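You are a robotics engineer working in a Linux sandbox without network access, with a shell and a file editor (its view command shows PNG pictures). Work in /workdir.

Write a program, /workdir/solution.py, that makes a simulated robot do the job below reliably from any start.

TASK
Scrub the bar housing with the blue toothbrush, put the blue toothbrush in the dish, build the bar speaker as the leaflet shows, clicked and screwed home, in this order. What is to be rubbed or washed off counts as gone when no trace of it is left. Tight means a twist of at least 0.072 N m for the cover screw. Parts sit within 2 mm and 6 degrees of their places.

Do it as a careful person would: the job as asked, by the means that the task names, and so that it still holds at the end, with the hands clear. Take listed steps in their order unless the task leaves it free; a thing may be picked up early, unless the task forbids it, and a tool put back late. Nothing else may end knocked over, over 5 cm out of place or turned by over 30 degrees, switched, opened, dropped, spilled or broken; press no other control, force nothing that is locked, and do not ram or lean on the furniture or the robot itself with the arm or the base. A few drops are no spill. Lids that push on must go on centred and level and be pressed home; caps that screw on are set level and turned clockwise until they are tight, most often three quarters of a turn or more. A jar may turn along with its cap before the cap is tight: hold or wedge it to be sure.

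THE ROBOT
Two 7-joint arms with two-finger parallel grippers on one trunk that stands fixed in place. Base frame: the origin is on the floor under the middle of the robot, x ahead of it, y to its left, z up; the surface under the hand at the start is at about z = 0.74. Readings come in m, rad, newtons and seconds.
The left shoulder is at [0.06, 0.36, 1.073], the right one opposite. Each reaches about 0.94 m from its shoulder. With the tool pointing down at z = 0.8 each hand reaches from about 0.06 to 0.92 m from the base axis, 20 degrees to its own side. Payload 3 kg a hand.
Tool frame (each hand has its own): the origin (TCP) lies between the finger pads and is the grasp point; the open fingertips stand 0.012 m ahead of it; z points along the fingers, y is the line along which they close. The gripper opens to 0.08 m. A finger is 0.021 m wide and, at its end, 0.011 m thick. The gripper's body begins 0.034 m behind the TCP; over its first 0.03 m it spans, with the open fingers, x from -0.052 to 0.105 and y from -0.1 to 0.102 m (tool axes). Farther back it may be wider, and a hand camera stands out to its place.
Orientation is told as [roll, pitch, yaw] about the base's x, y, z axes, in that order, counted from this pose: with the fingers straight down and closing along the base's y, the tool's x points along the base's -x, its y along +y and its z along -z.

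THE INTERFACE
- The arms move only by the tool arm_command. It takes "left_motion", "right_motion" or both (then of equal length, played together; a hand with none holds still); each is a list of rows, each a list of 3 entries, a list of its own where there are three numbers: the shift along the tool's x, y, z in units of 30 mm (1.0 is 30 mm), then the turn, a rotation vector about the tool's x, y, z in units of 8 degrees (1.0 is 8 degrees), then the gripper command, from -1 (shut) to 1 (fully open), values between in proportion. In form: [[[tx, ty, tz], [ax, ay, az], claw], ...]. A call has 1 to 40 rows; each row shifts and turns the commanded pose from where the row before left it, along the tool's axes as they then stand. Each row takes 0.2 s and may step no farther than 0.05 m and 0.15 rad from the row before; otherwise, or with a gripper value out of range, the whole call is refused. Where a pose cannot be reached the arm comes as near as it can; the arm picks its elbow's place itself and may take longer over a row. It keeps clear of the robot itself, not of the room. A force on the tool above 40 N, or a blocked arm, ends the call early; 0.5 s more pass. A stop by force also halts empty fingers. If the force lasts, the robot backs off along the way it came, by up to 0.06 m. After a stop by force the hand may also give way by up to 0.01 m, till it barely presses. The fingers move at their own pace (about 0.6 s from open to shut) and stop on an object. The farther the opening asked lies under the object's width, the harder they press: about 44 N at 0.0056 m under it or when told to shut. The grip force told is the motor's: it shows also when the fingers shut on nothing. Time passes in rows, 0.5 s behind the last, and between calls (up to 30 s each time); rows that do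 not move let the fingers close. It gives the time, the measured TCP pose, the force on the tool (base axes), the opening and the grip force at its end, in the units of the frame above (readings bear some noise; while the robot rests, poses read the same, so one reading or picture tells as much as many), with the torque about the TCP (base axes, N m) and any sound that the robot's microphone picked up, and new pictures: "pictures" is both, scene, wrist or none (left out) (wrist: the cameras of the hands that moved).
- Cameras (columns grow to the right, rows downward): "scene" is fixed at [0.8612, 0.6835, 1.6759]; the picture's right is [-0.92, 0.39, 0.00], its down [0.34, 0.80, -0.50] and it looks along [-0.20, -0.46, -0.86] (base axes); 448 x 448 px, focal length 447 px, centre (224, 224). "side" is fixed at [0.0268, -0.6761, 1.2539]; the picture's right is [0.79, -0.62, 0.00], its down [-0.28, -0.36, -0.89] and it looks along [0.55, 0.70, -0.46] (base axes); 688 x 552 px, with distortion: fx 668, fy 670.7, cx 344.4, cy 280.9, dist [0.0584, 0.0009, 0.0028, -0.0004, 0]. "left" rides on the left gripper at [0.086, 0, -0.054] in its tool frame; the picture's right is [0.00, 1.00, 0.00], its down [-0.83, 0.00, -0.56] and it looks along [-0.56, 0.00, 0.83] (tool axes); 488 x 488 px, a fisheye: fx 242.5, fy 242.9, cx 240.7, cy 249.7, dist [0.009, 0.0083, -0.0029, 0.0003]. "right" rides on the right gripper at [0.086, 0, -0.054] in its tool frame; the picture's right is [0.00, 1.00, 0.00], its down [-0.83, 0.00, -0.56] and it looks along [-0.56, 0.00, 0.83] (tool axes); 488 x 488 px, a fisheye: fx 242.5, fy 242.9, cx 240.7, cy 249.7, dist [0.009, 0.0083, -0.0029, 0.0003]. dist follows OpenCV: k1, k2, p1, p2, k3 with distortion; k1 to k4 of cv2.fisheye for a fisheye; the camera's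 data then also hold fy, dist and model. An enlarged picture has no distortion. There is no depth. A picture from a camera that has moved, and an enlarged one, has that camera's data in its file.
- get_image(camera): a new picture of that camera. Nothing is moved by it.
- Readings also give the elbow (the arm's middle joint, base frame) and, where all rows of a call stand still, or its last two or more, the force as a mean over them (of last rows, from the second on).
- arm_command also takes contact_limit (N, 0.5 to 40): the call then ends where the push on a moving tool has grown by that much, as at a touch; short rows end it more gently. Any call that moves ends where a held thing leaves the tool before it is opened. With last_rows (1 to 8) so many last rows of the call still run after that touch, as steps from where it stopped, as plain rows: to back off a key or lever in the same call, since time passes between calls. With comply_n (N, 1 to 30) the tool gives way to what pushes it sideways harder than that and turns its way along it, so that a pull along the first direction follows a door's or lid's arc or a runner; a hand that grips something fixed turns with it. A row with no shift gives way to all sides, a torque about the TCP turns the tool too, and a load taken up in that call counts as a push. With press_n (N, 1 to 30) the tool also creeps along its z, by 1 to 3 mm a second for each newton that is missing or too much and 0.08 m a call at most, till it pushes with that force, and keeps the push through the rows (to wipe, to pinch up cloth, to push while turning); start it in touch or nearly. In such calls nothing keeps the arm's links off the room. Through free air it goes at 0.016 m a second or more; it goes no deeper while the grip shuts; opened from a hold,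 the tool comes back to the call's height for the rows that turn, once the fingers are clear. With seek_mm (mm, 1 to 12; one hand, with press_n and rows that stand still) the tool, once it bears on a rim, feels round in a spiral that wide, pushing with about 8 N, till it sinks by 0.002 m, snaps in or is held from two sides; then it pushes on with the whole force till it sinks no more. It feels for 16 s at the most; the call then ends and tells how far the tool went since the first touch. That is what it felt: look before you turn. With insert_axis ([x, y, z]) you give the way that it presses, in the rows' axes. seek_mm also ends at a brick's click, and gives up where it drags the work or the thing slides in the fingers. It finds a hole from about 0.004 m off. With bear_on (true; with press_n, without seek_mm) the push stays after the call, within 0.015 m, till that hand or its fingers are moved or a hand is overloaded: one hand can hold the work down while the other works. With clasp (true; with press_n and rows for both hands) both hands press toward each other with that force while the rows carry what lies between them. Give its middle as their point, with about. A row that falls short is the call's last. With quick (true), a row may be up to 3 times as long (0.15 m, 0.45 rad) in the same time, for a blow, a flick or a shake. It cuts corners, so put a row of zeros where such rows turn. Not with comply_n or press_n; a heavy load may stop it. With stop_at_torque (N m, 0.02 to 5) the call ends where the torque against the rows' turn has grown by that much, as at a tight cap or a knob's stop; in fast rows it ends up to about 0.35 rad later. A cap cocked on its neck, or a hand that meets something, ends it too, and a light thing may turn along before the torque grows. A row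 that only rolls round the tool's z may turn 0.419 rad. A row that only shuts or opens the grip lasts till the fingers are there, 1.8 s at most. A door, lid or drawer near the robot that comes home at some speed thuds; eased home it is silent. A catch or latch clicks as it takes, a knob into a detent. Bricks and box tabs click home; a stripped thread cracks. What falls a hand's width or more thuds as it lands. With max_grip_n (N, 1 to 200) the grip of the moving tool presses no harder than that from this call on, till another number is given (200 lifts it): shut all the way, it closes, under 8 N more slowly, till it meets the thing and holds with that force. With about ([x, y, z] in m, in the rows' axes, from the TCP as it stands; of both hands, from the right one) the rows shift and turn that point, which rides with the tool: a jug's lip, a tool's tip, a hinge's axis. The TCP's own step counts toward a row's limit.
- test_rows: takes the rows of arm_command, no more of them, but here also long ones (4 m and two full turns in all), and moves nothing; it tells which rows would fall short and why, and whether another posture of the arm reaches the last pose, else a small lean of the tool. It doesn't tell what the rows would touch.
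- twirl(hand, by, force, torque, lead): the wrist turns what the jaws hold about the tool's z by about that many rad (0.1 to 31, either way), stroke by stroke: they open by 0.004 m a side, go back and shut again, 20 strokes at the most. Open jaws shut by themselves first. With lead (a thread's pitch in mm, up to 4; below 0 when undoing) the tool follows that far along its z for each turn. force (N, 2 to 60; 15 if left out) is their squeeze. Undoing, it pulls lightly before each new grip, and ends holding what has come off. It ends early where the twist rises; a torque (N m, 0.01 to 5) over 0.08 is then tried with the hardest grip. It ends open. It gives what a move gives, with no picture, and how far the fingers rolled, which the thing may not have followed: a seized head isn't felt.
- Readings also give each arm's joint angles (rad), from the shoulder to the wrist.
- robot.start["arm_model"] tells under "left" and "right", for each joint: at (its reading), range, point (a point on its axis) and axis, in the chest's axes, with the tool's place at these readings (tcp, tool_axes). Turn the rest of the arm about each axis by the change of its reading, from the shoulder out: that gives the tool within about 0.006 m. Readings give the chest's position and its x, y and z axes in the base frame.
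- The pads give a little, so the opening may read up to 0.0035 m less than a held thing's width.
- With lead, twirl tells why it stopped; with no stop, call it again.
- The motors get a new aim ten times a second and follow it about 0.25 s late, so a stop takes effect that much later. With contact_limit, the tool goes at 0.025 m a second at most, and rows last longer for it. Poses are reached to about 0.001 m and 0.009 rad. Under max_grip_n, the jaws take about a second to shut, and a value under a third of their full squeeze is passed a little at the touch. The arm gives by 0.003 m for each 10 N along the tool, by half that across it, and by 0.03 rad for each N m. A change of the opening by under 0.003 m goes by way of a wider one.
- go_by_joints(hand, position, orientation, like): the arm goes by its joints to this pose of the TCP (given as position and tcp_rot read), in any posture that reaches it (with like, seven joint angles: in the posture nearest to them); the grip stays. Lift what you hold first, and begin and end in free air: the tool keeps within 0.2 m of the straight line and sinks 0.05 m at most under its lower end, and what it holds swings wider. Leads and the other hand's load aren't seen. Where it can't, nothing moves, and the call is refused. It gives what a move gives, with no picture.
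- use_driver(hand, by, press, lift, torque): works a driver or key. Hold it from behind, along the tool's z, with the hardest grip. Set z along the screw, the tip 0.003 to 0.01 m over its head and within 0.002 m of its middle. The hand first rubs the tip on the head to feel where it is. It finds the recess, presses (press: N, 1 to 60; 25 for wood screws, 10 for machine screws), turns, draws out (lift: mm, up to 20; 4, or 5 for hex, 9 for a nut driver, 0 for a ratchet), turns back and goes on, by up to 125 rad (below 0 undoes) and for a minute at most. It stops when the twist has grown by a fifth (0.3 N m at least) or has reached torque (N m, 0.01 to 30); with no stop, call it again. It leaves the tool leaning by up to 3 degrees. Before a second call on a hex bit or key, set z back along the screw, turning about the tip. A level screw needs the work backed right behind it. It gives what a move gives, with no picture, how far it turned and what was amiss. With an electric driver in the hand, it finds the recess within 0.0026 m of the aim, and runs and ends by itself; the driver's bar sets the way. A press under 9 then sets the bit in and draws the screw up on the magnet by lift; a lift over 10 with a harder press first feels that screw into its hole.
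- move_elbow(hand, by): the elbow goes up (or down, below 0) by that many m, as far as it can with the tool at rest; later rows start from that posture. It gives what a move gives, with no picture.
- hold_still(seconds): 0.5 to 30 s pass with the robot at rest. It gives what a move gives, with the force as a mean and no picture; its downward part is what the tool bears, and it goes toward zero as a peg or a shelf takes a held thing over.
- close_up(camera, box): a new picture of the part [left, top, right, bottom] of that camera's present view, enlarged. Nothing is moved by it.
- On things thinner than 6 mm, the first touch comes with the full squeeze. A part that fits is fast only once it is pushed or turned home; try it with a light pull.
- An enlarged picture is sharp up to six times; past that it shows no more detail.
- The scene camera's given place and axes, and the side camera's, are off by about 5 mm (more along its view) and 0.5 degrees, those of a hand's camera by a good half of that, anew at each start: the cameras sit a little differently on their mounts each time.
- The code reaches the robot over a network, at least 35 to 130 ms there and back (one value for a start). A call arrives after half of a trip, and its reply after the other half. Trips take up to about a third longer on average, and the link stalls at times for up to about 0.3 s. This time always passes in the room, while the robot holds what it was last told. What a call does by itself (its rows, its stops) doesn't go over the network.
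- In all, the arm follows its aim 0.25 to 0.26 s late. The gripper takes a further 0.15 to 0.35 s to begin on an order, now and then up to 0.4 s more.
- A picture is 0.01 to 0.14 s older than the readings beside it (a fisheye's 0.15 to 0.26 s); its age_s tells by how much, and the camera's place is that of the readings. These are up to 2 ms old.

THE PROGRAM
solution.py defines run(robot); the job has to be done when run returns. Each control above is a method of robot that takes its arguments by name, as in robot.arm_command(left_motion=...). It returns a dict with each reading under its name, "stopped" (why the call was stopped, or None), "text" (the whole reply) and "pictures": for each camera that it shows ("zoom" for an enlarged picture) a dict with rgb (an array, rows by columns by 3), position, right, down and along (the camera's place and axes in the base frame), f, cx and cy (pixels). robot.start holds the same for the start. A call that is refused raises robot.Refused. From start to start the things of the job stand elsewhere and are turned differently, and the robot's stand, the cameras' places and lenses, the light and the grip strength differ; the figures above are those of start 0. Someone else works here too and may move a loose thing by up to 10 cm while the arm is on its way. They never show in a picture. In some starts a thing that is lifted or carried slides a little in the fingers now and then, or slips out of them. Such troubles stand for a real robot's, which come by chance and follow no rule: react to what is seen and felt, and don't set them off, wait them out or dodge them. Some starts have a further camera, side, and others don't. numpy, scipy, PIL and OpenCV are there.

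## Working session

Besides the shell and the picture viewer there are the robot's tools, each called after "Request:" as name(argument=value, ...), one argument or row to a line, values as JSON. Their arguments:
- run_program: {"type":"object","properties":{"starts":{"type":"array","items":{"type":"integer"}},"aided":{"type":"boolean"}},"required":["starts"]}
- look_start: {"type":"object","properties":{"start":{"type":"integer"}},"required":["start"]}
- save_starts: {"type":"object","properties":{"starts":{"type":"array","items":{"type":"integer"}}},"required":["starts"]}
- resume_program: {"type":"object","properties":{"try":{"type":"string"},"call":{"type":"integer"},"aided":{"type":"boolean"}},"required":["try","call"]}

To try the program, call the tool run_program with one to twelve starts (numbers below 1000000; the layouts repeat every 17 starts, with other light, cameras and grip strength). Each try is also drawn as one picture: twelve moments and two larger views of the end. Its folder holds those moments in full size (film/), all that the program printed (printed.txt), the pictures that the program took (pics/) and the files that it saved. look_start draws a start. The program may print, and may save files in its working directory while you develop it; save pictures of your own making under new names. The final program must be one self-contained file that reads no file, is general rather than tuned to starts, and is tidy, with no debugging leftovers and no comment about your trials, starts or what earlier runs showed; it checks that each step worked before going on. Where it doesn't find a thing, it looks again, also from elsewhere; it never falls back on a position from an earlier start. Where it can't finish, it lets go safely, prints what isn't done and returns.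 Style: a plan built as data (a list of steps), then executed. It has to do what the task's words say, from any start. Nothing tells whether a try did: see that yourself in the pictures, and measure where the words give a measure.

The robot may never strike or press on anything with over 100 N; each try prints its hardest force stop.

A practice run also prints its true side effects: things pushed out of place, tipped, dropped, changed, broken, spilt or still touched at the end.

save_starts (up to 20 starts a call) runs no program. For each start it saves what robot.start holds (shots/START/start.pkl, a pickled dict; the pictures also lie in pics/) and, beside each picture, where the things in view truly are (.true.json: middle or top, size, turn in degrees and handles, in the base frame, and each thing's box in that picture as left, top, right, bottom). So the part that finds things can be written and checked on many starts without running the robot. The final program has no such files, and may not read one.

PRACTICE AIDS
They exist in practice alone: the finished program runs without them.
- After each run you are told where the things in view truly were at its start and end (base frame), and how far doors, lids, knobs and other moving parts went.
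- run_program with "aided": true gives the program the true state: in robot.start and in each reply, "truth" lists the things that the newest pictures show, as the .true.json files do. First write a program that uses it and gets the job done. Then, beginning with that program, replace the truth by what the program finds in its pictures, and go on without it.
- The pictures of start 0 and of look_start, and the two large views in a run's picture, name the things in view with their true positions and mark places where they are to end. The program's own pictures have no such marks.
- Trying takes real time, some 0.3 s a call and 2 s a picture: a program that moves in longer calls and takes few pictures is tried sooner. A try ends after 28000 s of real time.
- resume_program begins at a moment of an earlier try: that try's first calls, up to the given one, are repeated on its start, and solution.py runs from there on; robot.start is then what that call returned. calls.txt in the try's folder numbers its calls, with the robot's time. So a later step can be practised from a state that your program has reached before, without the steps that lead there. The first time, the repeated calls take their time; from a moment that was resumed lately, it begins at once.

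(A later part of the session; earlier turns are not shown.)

```bash
cd /workdir; cat src/1_geometry.py src/2_things.py
```

```text
"""Scrub the bar housing, put the toothbrush in the dish, and build the bar speaker.

Every thing has a model made of convex solids. The models serve to find the things in the pictures of the hand
cameras, to measure their poses by their edges, and to keep the hands clear of them. The job is the list PLAN.
Lengths are in mm, angles in degrees and forces in N; poses are 4 x 4 matrices in the base frame.
"""
from dataclasses import dataclass, field, replace
from functools import cached_property
from itertools import product

import cv2
import numpy as np
from numpy.linalg import inv, norm
from scipy.spatial import ConvexHull
from scipy.spatial.transform import Rotation

TABLE = 740.0
UP = np.array([0.0, 0.0, 1.0])
CREASE = 40  # a sharper bend between two faces shows as a line


# ---------------------------------------------------------------------------------------------------------------------
# Geometry

def frame(position=(0, 0, 0), axes=np.eye(3)):
    result = np.eye(4)
    result[:3, :3], result[:3, 3] = axes, position
    return result


def pose(x=0, y=0, z=0, roll=0, pitch=0, yaw=0):
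    return frame((x, y, z), Rotation.from_euler("xyz", [roll, pitch, yaw], degrees=True).as_matrix())


def carried(by, points):
    """Points of the frame `by`, told in its parent frame; `by` may be a stack of frames."""
    by = np.asarray(by)
    moved = np.asarray(points) @ np.swapaxes(by[..., :3, :3], -1, -2)
    return moved + (by[:3, 3] if by.ndim == 2 else by[..., None, :3, 3])


def nudged(start, change):
    """A pose shifted by change[:3] and turned about its own origin by the rotation vector change[3:]."""
    change = np.array(change, float)
    result = np.tile(start, change.shape[:-1] + (1, 1))
    result[..., :3, :3] = Rotation.from_rotvec(change[..., 3:], degrees=True).as_matrix() @ start[:3, :3]
    result[..., :3, 3] += change[..., :3]
    return result


def change_between(start, end):
    turn = Rotation.from_matrix(end[:3, :3] @ start[:3, :3].T).as_rotvec(degrees=True)
    return np.r_[end[:3, 3] - start[:3, 3], turn]


def raised(start, height):
    return frame(UP * height) @ start


def unit(vectors):
    return vectors / np.maximum(norm(vectors, axis=-1, keepdims=True), 1e-9)


def angle_between(a, b):
    return np.degrees(np.arccos(np.clip((unit(a) * unit(b)).sum(-1), -1, 1)))


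def lots(count, columns=1):
    """Evenly spread numbers between 0 and 1."""
    return np.arange(count)[:, None] * np.sqrt([2, 3, 5, 7, 11, 13][:columns]) % 1


class Solid:
    """A convex body of one colour: the hull of some points. An unlined one shows no creases."""

    def __init__(self, points, colour=None, lined=True):
        hull = ConvexHull(np.array(points, float))
        self.colour, self.lined = colour, lined
        self.corners = hull.points[hull.vertices]
        self.triangles, self.normals = hull.points[hull.simplices], hull.equations[:, :3]
        self.planes, face = np.unique(hull.equations.round(5) + 0.0, axis=0, return_inverse=True)
        self.edges = np.array([[*np.delete(self.triangles[i], k, axis=0), self.normals[i], self.normals[j]]
                               for i, neighbours in enumerate(hull.neighbors) for k, j in enumerate(neighbours)
                               if j > i and face[i] != face[j]])
        self.edges = self.edges[lined | (angle_between(self.edges[:, 2], self.edges[:, 3]) < CREASE)]


def circle(radius, z, at=(0, 0), span=(0, 360)):
    steps = max(2, round((span[1] - span[0]) / (10 if radius > 12 else 20)))
    angles = np.radians(np.linspace(*span, steps + 1))
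    radius = radius * (1 + (angles[1] - angles[0]) ** 2 / 10)
    return np.c_[at[0] + radius * np.cos(angles), at[1] + radius * np.sin(angles), np.full(steps + 1, z)]


def oblong(half, z, at=(0, 0), corner=0):
    """The closed outline of a level rectangle, with rounded corners if `corner` gives their radius."""
    signs = [(1, 1), (-1, 1), (-1, -1), (1, -1)]
    centres = [np.add(at, np.multiply(sign, np.subtract(half, corner))) for sign in signs]
    points = np.vstack([circle(corner, z, centre, (90 * k, 90 * k + 90)) if corner else [[*centre, z]]
                        for k, centre in enumerate(centres)])
    return np.vstack([points, points[:1]])


def drum(radius, heights, colour, at=(0, 0), top_radius=None, lined=True):
    return Solid(np.vstack([circle(radius, heights[0], at), circle(top_radius or radius, heights[1], at)]),
                 colour, lined)


def block(half, heights, colour, at=(0, 0), corner=0, lined=True):
    return Solid(np.vstack([oblong(half, z, at, corner) for z in heights]), colour, lined)


def pillow(half, heights, rounding, colour):
    """A block with all its edges rounded."""
    return Solid(np.vstack([oblong(np.subtract(half, rounding * (1 - np.cos(angle))), z, corner=rounding * np.cos(angle))
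                            for angle in np.radians([0, 28, 56, 84]) for sag in [rounding * (1 - np.sin(angle))]
                            for z in (heights[0] + sag, heights[1] - sag)]), colour)


def line(points, facing=UP):
    """A line drawn on a surface."""
    return np.array([[a, b, facing, facing] for a, b in zip(points[:-1], points[1:])], float)


class Shape:
    """Solids and lines in one frame, with sample points along their edges and on their skin."""

    def __init__(self, *pieces):
        self.solids = [piece for piece in pieces if isinstance(piece, Solid)]
        self.lines = [piece for piece in pieces if not isinstance(piece, Solid)]
        self.corners = np.vstack([solid.corners for solid in self.solids])
        self.middle = (self.corners.min(0) + self.corners.max(0)) / 2
        self.radius = norm(self.corners - self.middle, axis=1).max()
        self.planes = np.vstack([solid.planes for solid in self.solids])
        self.firsts = np.cumsum([0] + [len(solid.planes) for solid in self.solids[:-1]])

    @cached_property
    def edges(self):
        """Per sample: point, direction, the normals of both sides, length, whether it is a crease, and a lot."""
        edges = np.vstack([solid.edges for solid in self.solids] + self.lines)
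        lengths = norm(edges[:, 1] - edges[:, 0], axis=1)
        counts = np.ceil(lengths / 1.2).astype(int)
        share = np.concatenate([(np.arange(count) + 0.5) / count for count in counts if count])
        start, end, left, right = np.repeat(edges, counts, axis=0).transpose(1, 0, 2)
        bend = angle_between(left, right)
        return (start + (end - start) * share[:, None], unit(end - start), left, right,
                np.repeat(lengths / np.maximum(counts, 1), counts), (bend > CREASE) | (bend < 0.01),
                lots(len(share))[:, 0])

    @cached_property
    def skin(self):
        """Per sample: point, normal and the number of its solid."""
        triangles = np.vstack([solid.triangles for solid in self.solids])
        areas = np.cumsum(norm(np.cross(triangles[:, 1] - triangles[:, 0], triangles[:, 2] - triangles[:, 0]), axis=1))
        lot = lots(900, 3)
        chosen = np.searchsorted(areas, lot[:, 0] * areas[-1])
        weights = np.diff(np.sort(lot[:, 1:], axis=1), prepend=0, append=1)
        points = (triangles[chosen] * weights[..., None]).sum(1)
        normals = np.vstack([solid.normals for solid in self.solids])[chosen]
        owner = np.repeat(np.arange(len(self.solids)), [len(solid.triangles) for solid in self.solids])[chosen]
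        bare = self.gap(points + 0.05 * normals) > 0
        return points[bare], normals[bare], owner[bare]

    def gap(self, points):
        return np.maximum.reduceat(points @ self.planes[:, :3].T + self.planes[:, 3], self.firsts, axis=-1).min(-1)

    def hides(self, points, eye):
        """Which of the points the shape hides from the eye."""
        rays = eye - points
        along = np.clip(((self.middle - points) * rays).sum(1) / (rays * rays).sum(1), 0, 1)
        result = norm(points + rays * along[:, None] - self.middle, axis=1) < self.radius
        if result.any():
            here = (points[result] @ self.planes[:, :3].T + self.planes[:, 3] + 0.15).astype(np.float32)
            rise = (self.planes[:, :3] @ eye + self.planes[:, 3] + 0.15).astype(np.float32) - here
            crossing = -here / np.where(rise == 0, 1e-9, rise)
            enters = np.maximum.reduceat(np.where(rise < 0, crossing, 0), self.firsts, axis=1)
            leaves = np.minimum.reduceat(np.where(rise < 0, 1, crossing), self.firsts, axis=1)
            result[result] = (np.maximum(enters, 0) < np.minimum(leaves, 1)).any(1)
        return result
# ---------------------------------------------------------------------------------------------------------------------
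# The things. Each stands upright on z = 0 of its frame, turned as it belongs in the housing, whose length is along y.

# Ranges of red and blue against green and of brightness, as logarithms, with the mat's own taken off.
COLOURS = {
    "mat": [(-0.04, 0.05), (-0.04, 0.04), (-1.3, 0.5)],
    "tan": [(0.27, 0.44), (-0.54, -0.28), (-1.2, 0.3)],
    "dark": [(0.09, 0.25), (-0.16, -0.04), (-3.0, -0.55)],
    "grey": [(0.11, 0.18), (-0.12, -0.06), (-1.0, 0.05)],
    "white": [(0.10, 0.20), (-0.22, -0.09), (-0.4, 0.9)],
    "steel": [(0.07, 0.19), (-0.17, -0.04), (-1.0, 0.9)],
    "red": [(0.5, 1.7), (-0.35, 0.0), (-2.2, 0.2)],
    "green": [(-0.5, 0.03), (-0.55, -0.18), (-1.7, 0.2)],
    "purple": [(0.24, 0.7), (0.18, 0.8), (-1.5, 0.3)],
    "blue": [(-0.7, -0.03), (0.14, 0.8), (-1.7, 0.2)],
    "yellow": [(0.3, 0.5), (-1.5, -0.75), (-1.4, 0.2)],
}
SIGNS = (-1, 1)
QUARTERS = list(product(SIGNS, SIGNS))
STANDING = (pose(),)
LYING = pose(roll=90)


@dataclass(frozen=True)
class Grip:
    """Where the pads meet a thing, how wide it is there, and the yaws that the hand may have."""
    at: tuple
    width: float
    yaws: tuple = tuple(range(0, 360, 15))


@dataclass(eq=False)
class Kind:
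    name: str
    shape: Shape
    turns: int = 1  # how many times in a full turn about its z it is the same; 24 stands for round
    rests: tuple = STANDING  # the ways in which it may lie
    grips: tuple = ()
    least: float = 0.3  # the quality that a fit must have


@dataclass(eq=False)
class Body:
    kind: Kind
    pose: np.ndarray
    views: tuple = ()  # the pictures that showed it where it now is

    @property
    def shape(self):
        return self.kind.shape

    @property
    def middle(self):
        return carried(self.pose, self.shape.middle)

    @property
    def corners(self):
        return carried(self.pose, self.shape.corners)

    def gap(self, points):
        return self.shape.gap(carried(inv(self.pose), points))

    def hides(self, points, eye):
        back = inv(self.pose)
        return self.shape.hides(carried(back, points), carried(back, eye))


SCREW_PLACES = [(38.5 * i, 181 * j) for i, j in QUARTERS]
BOARD_PINS = [(0, -29), (-19, 29), (19, 29)]
FLOOR, RIM = 12.5, 35.0


def housing_shape():
    pieces = [block((47.8, 199.7), (9, FLOOR), "dark", lined=False), line(oblong((45.4, 197.3), FLOOR)),
              line(oblong((47.8, 199.7), RIM)), line(oblong((45.4, 197.3), RIM)),
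              drum(20.7, (FLOOR, 19), "dark"), *(line(circle(radius, 19)) for radius in (18.7, 12.4, 10.5))]
    for side in SIGNS:
        pieces += [block((1.2, 199.7), (9, RIM), "dark", (46.6 * side, 0), lined=False),
                   block((47.8, 1.2), (9, RIM), "dark", (0, 198.5 * side), lined=False),
                   drum(7.5, (FLOOR, 22.5), "dark", (0, 181 * side), 6.7), line(circle(5.45, 22.5, (0, 181 * side))),
                   block((1.25, 12), (11, 21), "dark", (34.15 * side, 56))]
    for i, j in QUARTERS:
        post = (0, 118 * j + 36 * i)
        rib = [circle(radius, 24.4, span=(25, 65)) * (i, j, 1) for radius in (31.1, 33)]
        pieces += [drum(4.9, (11, 30.8), "dark", post), drum(2.45, (30.8, 39), "dark", post),
                   block((5.85, 1.25), (11, 21), "dark", (29.55 * i, 56 + 13.3 * j))]
        for seat in (np.array([0, 118 * side, 0]) for side in SIGNS):
            pieces += [Solid(np.vstack([*rib, *(arc * (1, 1, 0.5) for arc in rib)]) + seat, "dark", lined=False),
                       line(np.vstack([rib[0], rib[1][::-1], rib[0][:1]]) + seat)]
    for at in SCREW_PLACES:
        pieces += [drum(5.45, (11, RIM), "dark", at), line(circle(2.65, RIM, at))]
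    for at in BOARD_PINS:
        pieces += [drum(3.3, (11, 25.6), "dark", at), drum(1.55, (25.6, 31.2), "dark", at)]
    return Shape(*pieces)


def driver_shape():
    window = np.vstack([circle(25.6, 6.8, span=(-25, 25)), circle(19.6, 12.6, span=(-25, 25))[::-1]])
    windows = [carried(pose(yaw=yaw), window) for yaw in (0, 90, 180, 270)]
    return Shape(drum(29, (0, 3.1), "white"), drum(25.9, (3.1, 6.5), "steel"),
                 drum(25.5, (6.5, 12.5), "steel", top_radius=19.3, lined=False),
                 *(Solid(np.vstack([corners, corners - UP]), "dark") for corners in windows),
                 drum(18, (12.5, 15.7), "steel", lined=False), drum(18, (15.7, 22.8), "dark"),
                 drum(16.7, (22.8, 25.8), "white"), block((1.2, 9.5), (8, 17), "white", (23.3, 0)))


def brush_shape():
    """The brush lies along y with its head at -y and its bristles down; its axis is at z = 12."""
    profile = [(-62, 2.7, 2.3), (-42, 2.7, 2.4), (-20, 4.2, 3.5), (2, 6.4, 5.4), (16, 6.3, 5.4), (28, 5.6, 4.6),
               (58, 6.6, 5.6), (78, 6.3, 5.4), (88, 4.8, 4.0), (95.5, 1.5, 1.2)]
    rings = [circle(1, 0)[:, [0, 2, 1]] * (wide, 0, high) + (0, y, 12) for y, wide, high in profile]
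    head = [(side * x, y, z) for side in SIGNS for z in (9.6, 14.2)
            for x, y in [(2.7, -61), (6.2, -69), (6.2, -89.5), (3.7, -93.5)]]
    return Shape(*(Solid(np.vstack(pair), "blue" if k in (3, 6) else "white", lined=False)
                   for k, pair in enumerate(zip(rings, rings[1:]))),
                 Solid(head, "white"), block((5, 11.5), (0, 9.6), "steel", (0, -80)))


def electric_driver_shape():
    """The bit's tip is at z = 0."""
    arm = [(5.1, 1.15), (1.15, 1.15), (1.15, 5.1)]
    cross = [(i * x, j * y, 220) for i, j in [(1, 1), (-1, 1), (-1, -1), (1, -1)] for x, y in arm[::i * j]]
    panel = oblong((13.2, 36.6), 0, (0, 152.6))[:, [0, 2, 1]]
    return Shape(pillow((20.65, 20.65), (112, 220), 5, "blue"), line(cross + cross[:1]),
                 *(line(panel + (0, 20.7 * side, 0), (0, side, 0)) for side in SIGNS),
                 Solid(np.vstack([circle(14.2, 112), circle(14.2, 93), circle(7, 86)]), "dark", lined=False),
                 Solid(np.vstack([circle(3.3, 86), circle(3.3, 7), circle(0.8, 0)]), lined=False),
                 block((9, 4), (98.2, 106.2), "red", (-22, 0)))


HOUSING = Kind("housing", housing_shape(), least=0.2)
NEST = Kind("nest", Shape(
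    block((67.8, 221.8), (0, 7.2), "tan"), block((47.8, 199.7), (7.2, RIM), "dark", lined=False),
    line(oblong((47.8, 199.7), RIM)), *(block((8, 149.7), (7.2, 21.4), "tan", (57.7 * side, 0)) for side in SIGNS),
    *(block((29.7, 9), (7.2, 21.4), "tan", (0, 210.9 * side)) for side in SIGNS)), turns=2)
BATTERY = Kind("battery", Shape(pillow((31.8, 11), (0, 18), 3, "purple")), turns=2)
GASKET = Kind("gasket", Shape(
    *(Solid(np.vstack([circle(radius, z, span=(start, start + 20)) for radius in (23.9, 29) for z in (0, 5)]), "grey",
            lined=False) for start in range(0, 360, 20)),
    *(line(circle(radius, z)) for radius in (23.5, 29) for z in (0, 5))), turns=24)
DRIVER = Kind("driver", driver_shape())
BOARD = Kind("main board", Shape(
    block((25, 35), (0, 1.6), "green"), block((8, 9.75), (1.6, 14.8), "steel", (-9.1, 10)),
    block((5.1, 9.55), (1.6, 9), "white", (11, -8)), line(oblong((2.05, 6.6), 9, (11, -8))),
    *(line(circle(radius, 1.6, at)) for at in BOARD_PINS for radius in (2, 3.15))))
PLUG = Kind("blue plug", Shape(block((5.95, 10.95), (6, 19.4), "blue"), block((1.8, 6), (0, 6), None),
                               block((3.9, 7), (19.4, 19.6), "steel")), turns=2)
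CLAMP = Kind("clamp", Shape(block((7.9, 43), (13.8, 21.8), "white"),
                            *(drum(6.1, (0, 13.8), "steel", (0, 36 * side)) for side in SIGNS)), turns=2)
TUBE = Kind("bass tube", Shape(drum(11.45, (0, 31), "red"), line(circle(9.5, 31))), turns=24)
COVER = Kind("cover", Shape(
    block((47.9, 200), (4.3, 6.7), "dark"), block((27.85, 200), (6.7, 27.3), "dark"),
    block((15, 30), (27.3, 27.4), "white"), block((45, 197), (0, 4.3), None, lined=False),
    *(line(circle(3.4, 6.7, at)) for at in SCREW_PLACES), *(line(circle(4.4, 27.3, (0, 181 * side))) for side in SIGNS),
    *(line(oblong((17, 1.28), 27.3, (0, side * y))) for side in SIGNS for y in range(75, 146, 7))), turns=2)
FOOT = Kind("rubber foot", Shape(Solid(np.vstack([circle(9, 5.2), circle(9, 13.4), circle(8.6, 14.5), circle(7.6, 15)]),
                                       "grey"), drum(3.5, (0, 5.2), None)), turns=24,
            rests=(pose(), LYING, pose(roll=45)))
SCREW = Kind("screw", Shape(Solid(np.vstack([circle(4.45, 9.7), circle(4.45, 12.7), circle(3.6, 13.8)]), "steel"),
                            drum(2.45, (0, 9.7), "steel"), line(circle(2.9, 13.8))), turns=24,
             rests=(pose(), pose(roll=79)))
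BRUSH = Kind("toothbrush", brush_shape())
DISH = Kind("dish", Shape(
    block((32, 117), (0, 4), "white", corner=11, lined=False), line(oblong((35, 120), 16, corner=14)),
    *(block((2, 110), (0, 16), "white", (33 * side, 0), lined=False) for side in SIGNS),
    *(block((28, 2), (0, 16), "white", (0, 118 * side), lined=False) for side in SIGNS)), turns=2)
ELECTRIC_DRIVER = Kind("electric driver", electric_driver_shape())
TOOL_BLOCK = Kind("tool block", Shape(block((35, 95), (0, 70), "tan"),
                                      *(line(circle(4.8, 70, (0, 42 * side))) for side in SIGNS)), turns=2)
HAND_DRIVER = Kind("hand driver", Shape(Solid(np.vstack([circle(11, 84), circle(16, 175), circle(11, 191)]), "yellow"),
                                        drum(3.3, (0, 84), None)), turns=24)
LEAFLET = Kind("leaflet", Shape(Solid([(x, 210 * side, z) for side in SIGNS
                                       for x, z in [(0, 0), (150, 287), (175, 0)]], "white")))

PALM = Kind("palm", Shape(block((22, 103), (-112, -34), None), block((12, 16), (-80, -42), None, at=(-39, 0))))
FINGER = Kind("finger", Shape(
    block((9, 6), (-5.5, 12), None, at=(0, 6)),
    Solid([(x, y, z) for x in (-10.5, 10.5) for y, z in [(0, -5.5), (13, -5.5), (25, -21), (25, -34), (4, -34)]])))
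MOUNT = frame((86, 0, -54), np.array([[0, 1, 0], [-0.8268, 0, -0.5625], [-0.5625, 0, 0.8268]]).T)
MOUNT_SPREAD = (2, 2, 2, 0.3, 0.3, 0.3)


def hand_bodies(tool, opening):
    return [Body(PALM, tool), *(Body(FINGER, tool @ pose(yaw=yaw) @ pose(y=opening / 2)) for yaw in (0, 180))]
```

```bash
cd /workdir; cat src/3_relief.py src/4_vision.py
```

```text
# ---------------------------------------------------------------------------------------------------------------------
# The bench seen from above

class Grid:
    """Square cells over a level rectangle: rows run along x, columns along y."""

    def __init__(self, low, high, cell):
        self.low, self.cell = np.array(low[:2], float), cell
        self.size = tuple(np.ceil((np.array(high[:2]) - self.low) / cell).astype(int) + 1)

    def places(self, z=0.0):
        x, y = (np.indices(self.size) * self.cell) + self.low[:, None, None]
        return np.stack([x, y, np.broadcast_to(z, self.size)], -1)

    def index(self, points):
        cells = np.clip(np.rint((points[..., :2] - self.low) / self.cell), 0, np.subtract(self.size, 1)).astype(int)
        return cells[..., 0], cells[..., 1]

    def disc(self, radius):
        steps = np.arange(-int(radius / self.cell), int(radius / self.cell) + 1) * self.cell
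        return (np.hypot(*np.meshgrid(steps, steps)) <= radius + 0.2 * self.cell).astype(np.uint8)


class Relief:
    """The heights and colours of the bodies' upper sides. What stays above it can come and go vertically."""

    def __init__(self, bodies, grid, ground=TABLE):
        self.grid, self.widened = grid, {}
        self.heights, self.colours = np.full(grid.size, ground, np.float32), np.full(grid.size, "", "U8")
        places = grid.places()
        for body in bodies:
            for solid in body.shape.solids:
                rows, columns = grid.index(carried(body.pose, solid.corners))
                window = np.s_[rows.min():rows.max() + 1, columns.min():columns.max() + 1]
                planes = solid.planes @ inv(body.pose)
                steep = np.where(np.abs(planes[:, 2]) < 1e-4, 1e-4, planes[:, 2])
                levels = -(places[window][..., :2] @ planes[:, :2].T + planes[:, 3]) / steep
                top = levels[..., steep > 0].min(-1)
                higher = (top >= levels[..., steep < 0].max(-1)) & (top > self.heights[window])
                self.heights[window][higher], self.colours[window][higher] = top[higher], solid.colour or ""

    def under(self, points, margin=0.0):
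        """The greatest height within the margin of each point."""
        if margin not in self.widened:
            self.widened[margin] = cv2.dilate(self.heights, self.grid.disc(margin))
        return self.widened[margin][self.grid.index(points)]

    def headroom(self, points, margin=0.0):
        return (points[..., 2] - self.under(points, margin)).min(-1)


def around(point, half, cell):
    return Grid(np.subtract(point[:2], half), np.add(point[:2], half), cell)
# ---------------------------------------------------------------------------------------------------------------------
# Seeing

def sample(image, pixels):
    """The image's values at these pixels."""
    rows = pixels.reshape(-1, pixels.shape[-2], 2).astype(np.float32)
    values = cv2.remap(image, rows, None, cv2.INTER_LINEAR, borderMode=cv2.BORDER_REPLICATE)
    return values.reshape(pixels.shape[:-1] + image.shape[2:])


def blurred(image, sigma):
    return cv2.GaussianBlur(image, (0, 0), sigma)


def tints(rgb):
    """Red and blue against green, and brightness, as logarithms."""
    red, green, blue = np.moveaxis(np.log(rgb + 8), -1, 0)
    return np.stack([red - green, blue - green, (red + green + blue) / 3], -1)


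def likeness(tint, colour):
    """How well tints, told against the mat's, suit a colour: from 0 to 1."""
    low, high = np.array(COLOURS[colour], np.float32).T
    beyond = np.maximum(np.maximum(low - tint, tint - high), 0) / np.float32([0.035, 0.035, 0.15])
    return np.exp(-(beyond ** 2).sum(-1))


@dataclass
class Eye:
    """A hand's camera: where it sits on the tool, and the tint that the table's mat has in its pictures."""
    mount: np.ndarray
    mat: np.ndarray = None


class View:
    """An enlarged picture, with the pose and the opening of the hand that took it."""

    def __init__(self, picture, eye, tool, opening):
        self.eye, self.tool, self.hand = eye, tool, hand_bodies(tool, opening)
        self.rgb = picture["rgb"].astype(np.float32)
        self.focal, self.centre = picture["f"], np.array([picture["cx"], picture["cy"]]) - 0.5
        self.size = np.array(self.rgb.shape[1::-1])
        self.maps = {}

    @property
    def camera(self):
        return self.tool @ self.eye.mount

    def project(self, points):
        """The pixels of the points, and the picture's scale there in pixels per mm."""
        local = carried(inv(self.camera), points)
        scale = self.focal / np.maximum(local[..., 2], 1)
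        return local[..., :2] * scale[..., None] + self.centre, scale

    def shows(self, points, others=()):
        """Which points are in the picture, not hidden by the hand or by the other bodies."""
        pixels = self.project(points)[0]
        seen = ((pixels > 3) & (pixels < self.size - 4)).all(1)
        for body in [*self.hand, *others]:
            if seen.any():
                seen[seen] = ~body.hides(points[seen], self.camera[:3, 3])
        return seen

    @cached_property
    def tint(self):
        return tints(blurred(self.rgb, 1.0)) - self.eye.mat

    @cached_property
    def slopes(self):
        """Per pixel: the squared colour gradient, in units of a faint edge, as a vector of twice its angle."""
        smooth = blurred(self.rgb, 1.1)
        across, down = np.gradient(smooth, axis=1), np.gradient(smooth, axis=0)
        slopes = np.stack([(across ** 2 - down ** 2).sum(2), 2 * (across * down).sum(2)], -1)
        slopes /= blurred(smooth.mean(2), 2)[..., None] + 30
        return slopes / (12 * np.quantile(norm(slopes, axis=2), 0.35) + 0.03)

    def edge_map(self, sigma):
        sigma = round(max(sigma, 1))
        if sigma not in self.maps:
            size = norm(self.slopes, axis=2, keepdims=True)
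            self.maps[sigma] = blurred(self.slopes / (size + 2 * np.sqrt(size) + 1e-6), sigma) * max(sigma / 2, 1)
        return self.maps[sigma]

    def colour_map(self, colour):
        if colour not in self.maps:
            self.maps[colour] = likeness(self.tint, colour)
        return self.maps[colour]

    def outline(self, body, others, spacing=5):
        """The body's edge samples that this view shows: points, directions, and lengths in pixels."""
        points, directions, left, right, lengths, crease, lot = body.shape.edges
        to_eye = carried(inv(body.pose), self.camera[:3, 3]) - points
        front, back = (to_eye * left).sum(1) > 0, (to_eye * right).sum(1) > 0
        placed = carried(body.pose, points)
        pixels, scale = self.project(placed)
        lengths = lengths * scale * norm(np.cross(unit(to_eye), directions), axis=1)
        kept = np.flatnonzero(((front != back) | (front & crease)) & (lot < lengths / spacing))
        kept = kept[self.shows(placed[kept], [body, *others])]
        return points[kept], directions[kept], np.maximum(lengths[kept], spacing)

    def crossings(self, points, directions):
        """Pixels and scale of edge samples, and the direction across the edge in the picture."""
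        pixels, scale = self.project(points)
        along = unit(self.project(points + 0.1 * directions)[0] - pixels)
        return pixels, scale, along[:, ::-1] * (1, -1)

    def nearest_edges(self, pixels, across, window):
        """The offset of the likeliest edge across each sample, in pixels, and its strength from 0 to 1."""
        steps = np.arange(-np.ceil(2.5 * window) - 1, np.ceil(2.5 * window) + 2)
        slopes = sample(self.slopes, pixels[:, None] + across[:, None] * steps[:, None])
        profile = np.sqrt(np.maximum((slopes * doubled(across)[:, None]).sum(-1), 0))
        before, here, after = profile[:, :-2], profile[:, 1:-1], profile[:, 2:]
        strength = here ** 2 / (here ** 2 + here + 1) * ((here >= before) & (here >= after))
        offsets = steps[1:-1] + (after - before) / np.maximum(4 * here - 2 * before - 2 * after, 1e-6)
        best = np.arange(len(pixels)), (strength * np.exp(-(steps[1:-1] / window) ** 2 / 2)).argmax(1)
        return np.where(strength[best] > 0, offsets[best], 0), strength[best]

    def colour_match(self, body, poses, others):
        """Per pose, the summed likeness of the skin samples that this view shows; and how many those are."""
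        points, normals, owner = body.shape.skin
        placed = carried(body.pose, points)
        facing = (unit(self.camera[:3, 3] - placed) * (normals @ body.pose[:3, :3].T)).sum(1)
        kept = np.flatnonzero(facing > np.maximum(2 * lots(len(points), 4)[:, 3], 0.2))
        kept = kept[self.shows(placed[kept], [body, *others])]
        colours = np.array([solid.colour or "" for solid in body.shape.solids])[owner[kept]]
        total = np.zeros(len(poses))
        for colour in set(colours) - {""}:
            pixels = self.project(carried(poses, points[kept[colours == colour]]))[0]
            total += sample(self.colour_map(colour), pixels).sum(1)
        return total, (colours != "").sum()


def doubled(directions):
    x, y = directions.T
    return np.c_[x * x - y * y, 2 * x * y]


@dataclass
class Guess:
    """Where a body may be: near its pose, shifted along and turned about the axes of `pivot` by about `spread`."""
    body: Body
    spread: tuple
    pivot: np.ndarray = None
    odds: float = 1.0  # below 1 for an unusual way to lie

    def __post_init__(self):
        self.spread = np.array(self.spread, float)
        if self.pivot is None:
            self.pivot = frame(self.body.middle)

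    def poses(self, changes):
        return self.pivot @ nudged(np.eye(4), changes) @ inv(self.pivot) @ self.body.pose


@dataclass(eq=False)
class Fit:
    """A measured body; `edges` and `colour` tell from 0 to 1 how well the pictures bear it out."""
    body: Body
    edges: float = 0.0
    colour: float = 0.0
    seen: float = 0.0
    odds: float = 1.0

    @property
    def quality(self):
        return self.edges * (0.3 + 0.7 * self.colour) * self.odds

    @property
    def good(self):
        return self.seen > 60 and self.quality > self.body.kind.least


def scan(guess, views, others, centre=np.zeros(6), share=2.0, count=500):
    """Try many changes within that share of the guess's spread; returns the best score and change, and their step."""
    travel = share * guess.spread * np.r_[1, 1, 1, [np.radians(guess.body.shape.radius)] * 3]
    step = 0.6 * max(np.prod(1 + 1.5 * travel) / count, 1) ** (1 / max((travel > 1).sum(), 1))
    changes = centre + ((lots(count, 6) + 0.5) % 1 * 2 - 1) * share * guess.spread
    poses = guess.poses(changes)
    body = replace(guess.body, pose=poses[0])
    edges, colours, lengths, skin = np.zeros(count), np.zeros(count), 1e-6, 1e-6
    for view in views:
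        scale = min(view.project(body.middle)[1], 15)
        points, directions, weights = view.outline(body, others, np.clip(body.shape.radius * scale / 10, 4, 20))
        if len(points):
            across = view.crossings(carried(body.pose, points), directions @ body.pose[:3, :3].T)[2]
            found = sample(view.edge_map(step * scale), view.project(carried(poses, points))[0])
            edges, lengths = edges + (found * doubled(across)).sum(-1) @ weights, lengths + weights.sum()
            total, samples = view.colour_match(body, poses, others)
            colours, skin = colours + total, skin + samples
    scores = edges / lengths + 0.5 * colours / skin
    return scores.max(), changes[scores.argmax()], step


def refine(guess, views, others, change=np.zeros(6), window=1.0, eye=None):
    """Draw the body's edges onto the pictures' edges. With `eye`, that camera's mount is corrected as well."""
    spreads = np.r_[guess.spread, MOUNT_SPREAD if eye else np.zeros(6)] + 1e-4
    state, mount = np.r_[change, np.zeros(6)], eye and eye.mount
    for step, share in enumerate([1, 1, 0.7, 0.5, 0.35, 0.25, 0.25]):
        body = replace(guess.body, pose=guess.poses(state[:6]))
        if step in (0, 3):
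            outlines = [(view, *view.outline(body, others)) for view in views]
        rows = [edge_equations(view, body, guess.pivot, *outline, window * share)
                for view, *outline in outlines if len(outline[0])]
        if not rows:
            return Fit(body)
        jacobian, misses, strengths, lengths, blurs = map(np.concatenate, zip(*rows))
        delta = np.zeros(12)
        for _ in range(4):
            left = misses - jacobian @ delta
            weights = strengths * lengths / 40 / blurs ** 2 / (1 + (left / np.maximum(blurs, window * share / 2)) ** 2)
            delta = np.linalg.solve((jacobian.T * weights) @ jacobian + np.diag(spreads ** -2),
                                    (jacobian.T * weights) @ misses - state / spreads ** 2)
        state = state + delta
        if eye:
            eye.mount = mount @ nudged(np.eye(4), state[6:])
    body = replace(guess.body, pose=guess.poses(state[:6]))
    support = strengths * np.exp(-((misses - jacobian @ delta) / blurs) ** 2 / 8)
    totals, samples = zip(*[view.colour_match(body, body.pose[None], others) for view in views])
    return Fit(body, support @ lengths / lengths.sum(), sum(totals)[0] / max(sum(samples), 1), lengths.sum())


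def edge_equations(view, body, pivot, points, directions, lengths, window):
    """How far each edge sample misses its edge, in mm, and how changes of the body and the camera alter that."""
    points = carried(body.pose, points)
    pixels, scale, across = view.crossings(points, directions @ body.pose[:3, :3].T)
    offsets, strengths = view.nearest_edges(pixels, across, max(window * np.median(scale), 1.2))
    camera = view.camera
    pull = np.c_[across, -((pixels - view.centre) * across).sum(1) / view.focal] @ camera[:3, :3].T
    columns = []
    for about, sign in ((pivot, 1), (camera, -1)):
        local = sign * pull @ about[:3, :3]
        columns += [local, np.radians(np.cross(carried(inv(about), points), local))]
    return np.hstack(columns), offsets / scale, strengths, lengths, np.hypot(0.5 / scale, 0.15)


def measure(guesses, views, others, tries=3):
    """The best fit among the likeliest of some guesses, each narrowed down from coarse to fine."""
    fits = [Fit(guesses[0].body)]
    scans = sorted(((scan(guess, views, others), guess) for guess in guesses), key=lambda entry: -entry[0][0])
    for (_, change, step), guess in scans[:tries]:
        for share in (1, 0.5, 0.25, 0.12):
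            if step > 1.2:
                _, change, step = scan(guess, views, others, change, share)
        fits.append(replace(refine(guess, views, others, change, 1.5 * step), odds=guess.odds))
    return max(fits, key=lambda fit: fit.quality)


def mosaic(views, colours, grid, height, others):
    """How well each cell at this height suits each colour in the views that see it best; and which cells are seen."""
    coarse = Grid(grid.low, grid.low + np.subtract(grid.size, 1) * grid.cell, max(grid.cell, 5)).places(height)
    sums, total = {colour: np.zeros(grid.size, np.float32) for colour in colours}, np.zeros(grid.size, np.float32)
    stretch = np.diag([grid.cell / max(grid.cell, 5)] * 2 + [1])
    for view in views:
        points = coarse.reshape(-1, 3)
        weights = view.shows(points, others) * unit(view.camera[:3, 3] - points)[:, 2] ** 6 * view.project(points)[1] ** 2
        if not weights.any():
            continue
        lens = np.array([[view.focal, 0, view.centre[0]], [0, view.focal, view.centre[1]], [0, 0, 1]])
        plane = np.array([[0, grid.cell, grid.low[0]], [grid.cell, 0, grid.low[1]], [0, 0, height], [0, 0, 1]])
        weights = warped(weights.reshape(coarse.shape[:2]).astype(np.float32), stretch, grid)
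        weights *= warped(np.ones(view.rgb.shape[:2], np.float32), lens @ inv(view.camera)[:3] @ plane, grid) > 0.99
        total += weights
        for colour in colours:
            sums[colour] += weights * warped(view.colour_map(colour), lens @ inv(view.camera)[:3] @ plane, grid)
    return {colour: sums[colour] / (total + 1e-6) for colour in colours}, total > 1e-4


def warped(image, to_image, grid):
    return cv2.warpPerspective(image, to_image, grid.size[::-1], flags=cv2.INTER_LINEAR | cv2.WARP_INVERSE_MAP)


def resting(kind, rest):
    """The pose in which the kind lies so on z = 0, with its middle over the origin."""
    turned = Body(kind, rest)
    return frame(-np.r_[turned.middle[:2], turned.corners[:, 2].min()]) @ rest


def spins(kind, rest):
    """Whether the kind, lying so, is the same at any yaw."""
    return kind.turns == 24 and abs(rest[2, 2]) > 0.99


def sightings(kind, views, area, others, floor, count):
    """The places at which the colours suit the kind as seen from above, best first, as (score, x, y, yaw, rest)."""
    size = kind.shape.radius
    grid = Grid(*area, max(1.0, size / 30))
    taken = cv2.dilate(Relief(others, grid).heights, grid.disc(2.5)) > floor + 3
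    tall = [body for body in others if body.corners[:, 2].max() > floor + 10]
    found = []
    for rest in kind.rests:
        yaws = [0] if spins(kind, rest) else np.arange(0, 180 if kind.turns == 2 else 360, np.clip(700 / size, 3, 30))
        patch = around((0, 0), grid.cell * np.ceil((size + 6) / grid.cell + 2), grid.cell)
        tops = [Relief([Body(kind, pose(yaw=yaw) @ resting(kind, rest))], patch, 0) for yaw in yaws]
        colours, counts = np.unique(tops[0].colours[tops[0].colours != ""], return_counts=True)
        key = colours[counts.argmax()]
        maps, _ = mosaic(views, colours, grid, floor + 0.8 * tops[0].heights[tops[0].colours == key].mean(), tall)
        maps = {colour: np.where(taken, 0, maps[colour]) for colour in colours}
        scores = []
        for top in tops:
            inside = (top.heights > 0).astype(np.uint8)
            ring = cv2.dilate(inside, patch.disc(4 + 2 * grid.cell)) - cv2.dilate(inside, patch.disc(grid.cell))
            kernels = {colour: (top.colours == colour) / counts.sum() for colour in colours}
            kernels[key] = kernels[key] - 0.8 * ring / ring.sum()
            scores.append(sum(cv2.filter2D(maps[colour], -1, kernels[colour].astype(np.float32)) for colour in colours))
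        best, which = np.max(scores, 0), np.argmax(scores, 0)
        for _ in range(count):
            cell = np.unravel_index(best.argmax(), best.shape)
            if best[cell] < 0.1:
                break
            found.append((best[cell], *(grid.low + np.array(cell) * grid.cell), yaws[which[cell]], rest))
            cv2.circle(best, cell[::-1], int(0.7 * size / grid.cell), 0, -1)
    return sorted(found, key=lambda entry: -entry[0])


def ways_to_lie(body, floor, loose, turn):
    """Guesses for a body whose place from above is about known: flat on the floor, or raised and leaning."""
    kind, guesses = body.kind, []
    rest = min(kind.rests, key=lambda rest: angle_between(rest[2, :3], body.pose[2, :3]))
    odds = 1.0 if rest is kind.rests[0] else 0.85
    turn = 0 if spins(kind, rest) else turn
    for level, play, tilt, chance in [(0, 0.1, 0.1, 1), (6, 3.5, 1, 0.95), (3, 2.5, 9, 0.9)][:3 if kind.grips else 1]:
        start = levelled(body.pose, rest[2, :3]) if tilt < 5 else body.pose
        start = frame(np.r_[body.middle[:2] - Body(kind, start).middle[:2],
                            floor + level - Body(kind, start).corners[:, 2].min()]) @ start
        guesses.append(Guess(Body(kind, start), (loose, loose, play, tilt, tilt, turn), odds=odds * chance))
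    return guesses


def levelled(start, axis):
    """The pose turned by the least that brings this axis of its own upright."""
    turn = Rotation.align_vectors([UP], [start[:3, :3] @ axis])[0]
    return frame(start[:3, 3], turn.as_matrix() @ start[:3, :3])


def best_views(views, body, others, count=3):
    """The views that show most of the body, and most clearly."""
    points = carried(body.pose, body.shape.skin[0][::10])
    worth = [view.shows(points, [other for other in others if other.middle[2] > body.middle[2] + 10]).mean() ** 2
             * view.project(body.middle)[1] for view in views]
    return [views[k] for k in np.argsort(worth)[::-1][:count] if worth[k] > 0.02 * max(worth)]


def search(kind, views, area, others, count=1, floor=TABLE):
    """The fits of the kind in the views, best first; the search ends once `count` of them are beyond doubt."""
    fits = []
    size = kind.shape.radius
    for score, x, y, yaw, rest in sightings(kind, views, area, others, floor, count + 3):
        sure = [fit for fit in fits if fit.quality > kind.least + 0.15]
        if len(sure) >= count and all(norm(fit.body.middle[:2] - (x, y)) > size for fit in sure):
            continue
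        flips = [0] if kind.turns == 2 or spins(kind, rest) else range(0, 360, 90 if kind is DRIVER else 180)
        starts = [Body(kind, pose(x, y, floor, yaw=yaw + flip) @ resting(kind, rest)) for flip in flips]
        loose = 1 + size / 40 + np.ptp(starts[0].corners[:, 2]) / 12
        guesses = [guess for start in starts for guess in ways_to_lie(start, floor, loose, np.clip(400 / size, 3, 12))]
        chosen = best_views(views, starts[0], others, 3 if size < 80 else 6)
        fit = measure(guesses, chosen, others, tries=4)
        fit.body.views, fit.odds = tuple(chosen), fit.odds * min(1, 0.5 + 0.7 * score)
        rivals = [other for other in fits if norm(other.body.middle - fit.body.middle) < size]
        if fit.seen > 60 and all(fit.quality > other.quality for other in rivals):
            fits = [other for other in fits if other not in rivals] + [fit]
    return sorted(fits, key=lambda fit: -fit.quality)


def mat_area(views, area):
    """The corners of the level rectangle that the mat covers within the area."""
    grid = Grid(*area, 3)
    mat = cv2.morphologyEx((mosaic(views, ["mat"], grid, TABLE, [])[0]["mat"] > 0.8).astype(np.uint8),
                           cv2.MORPH_OPEN, grid.disc(9))
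    cells = [np.flatnonzero(mat.sum(axis) > 0.2 * mat.sum(axis).max())[[0, -1]] for axis in (1, 0)]
    return grid.low + np.transpose(cells) * grid.cell + [[-8], [8]]
```

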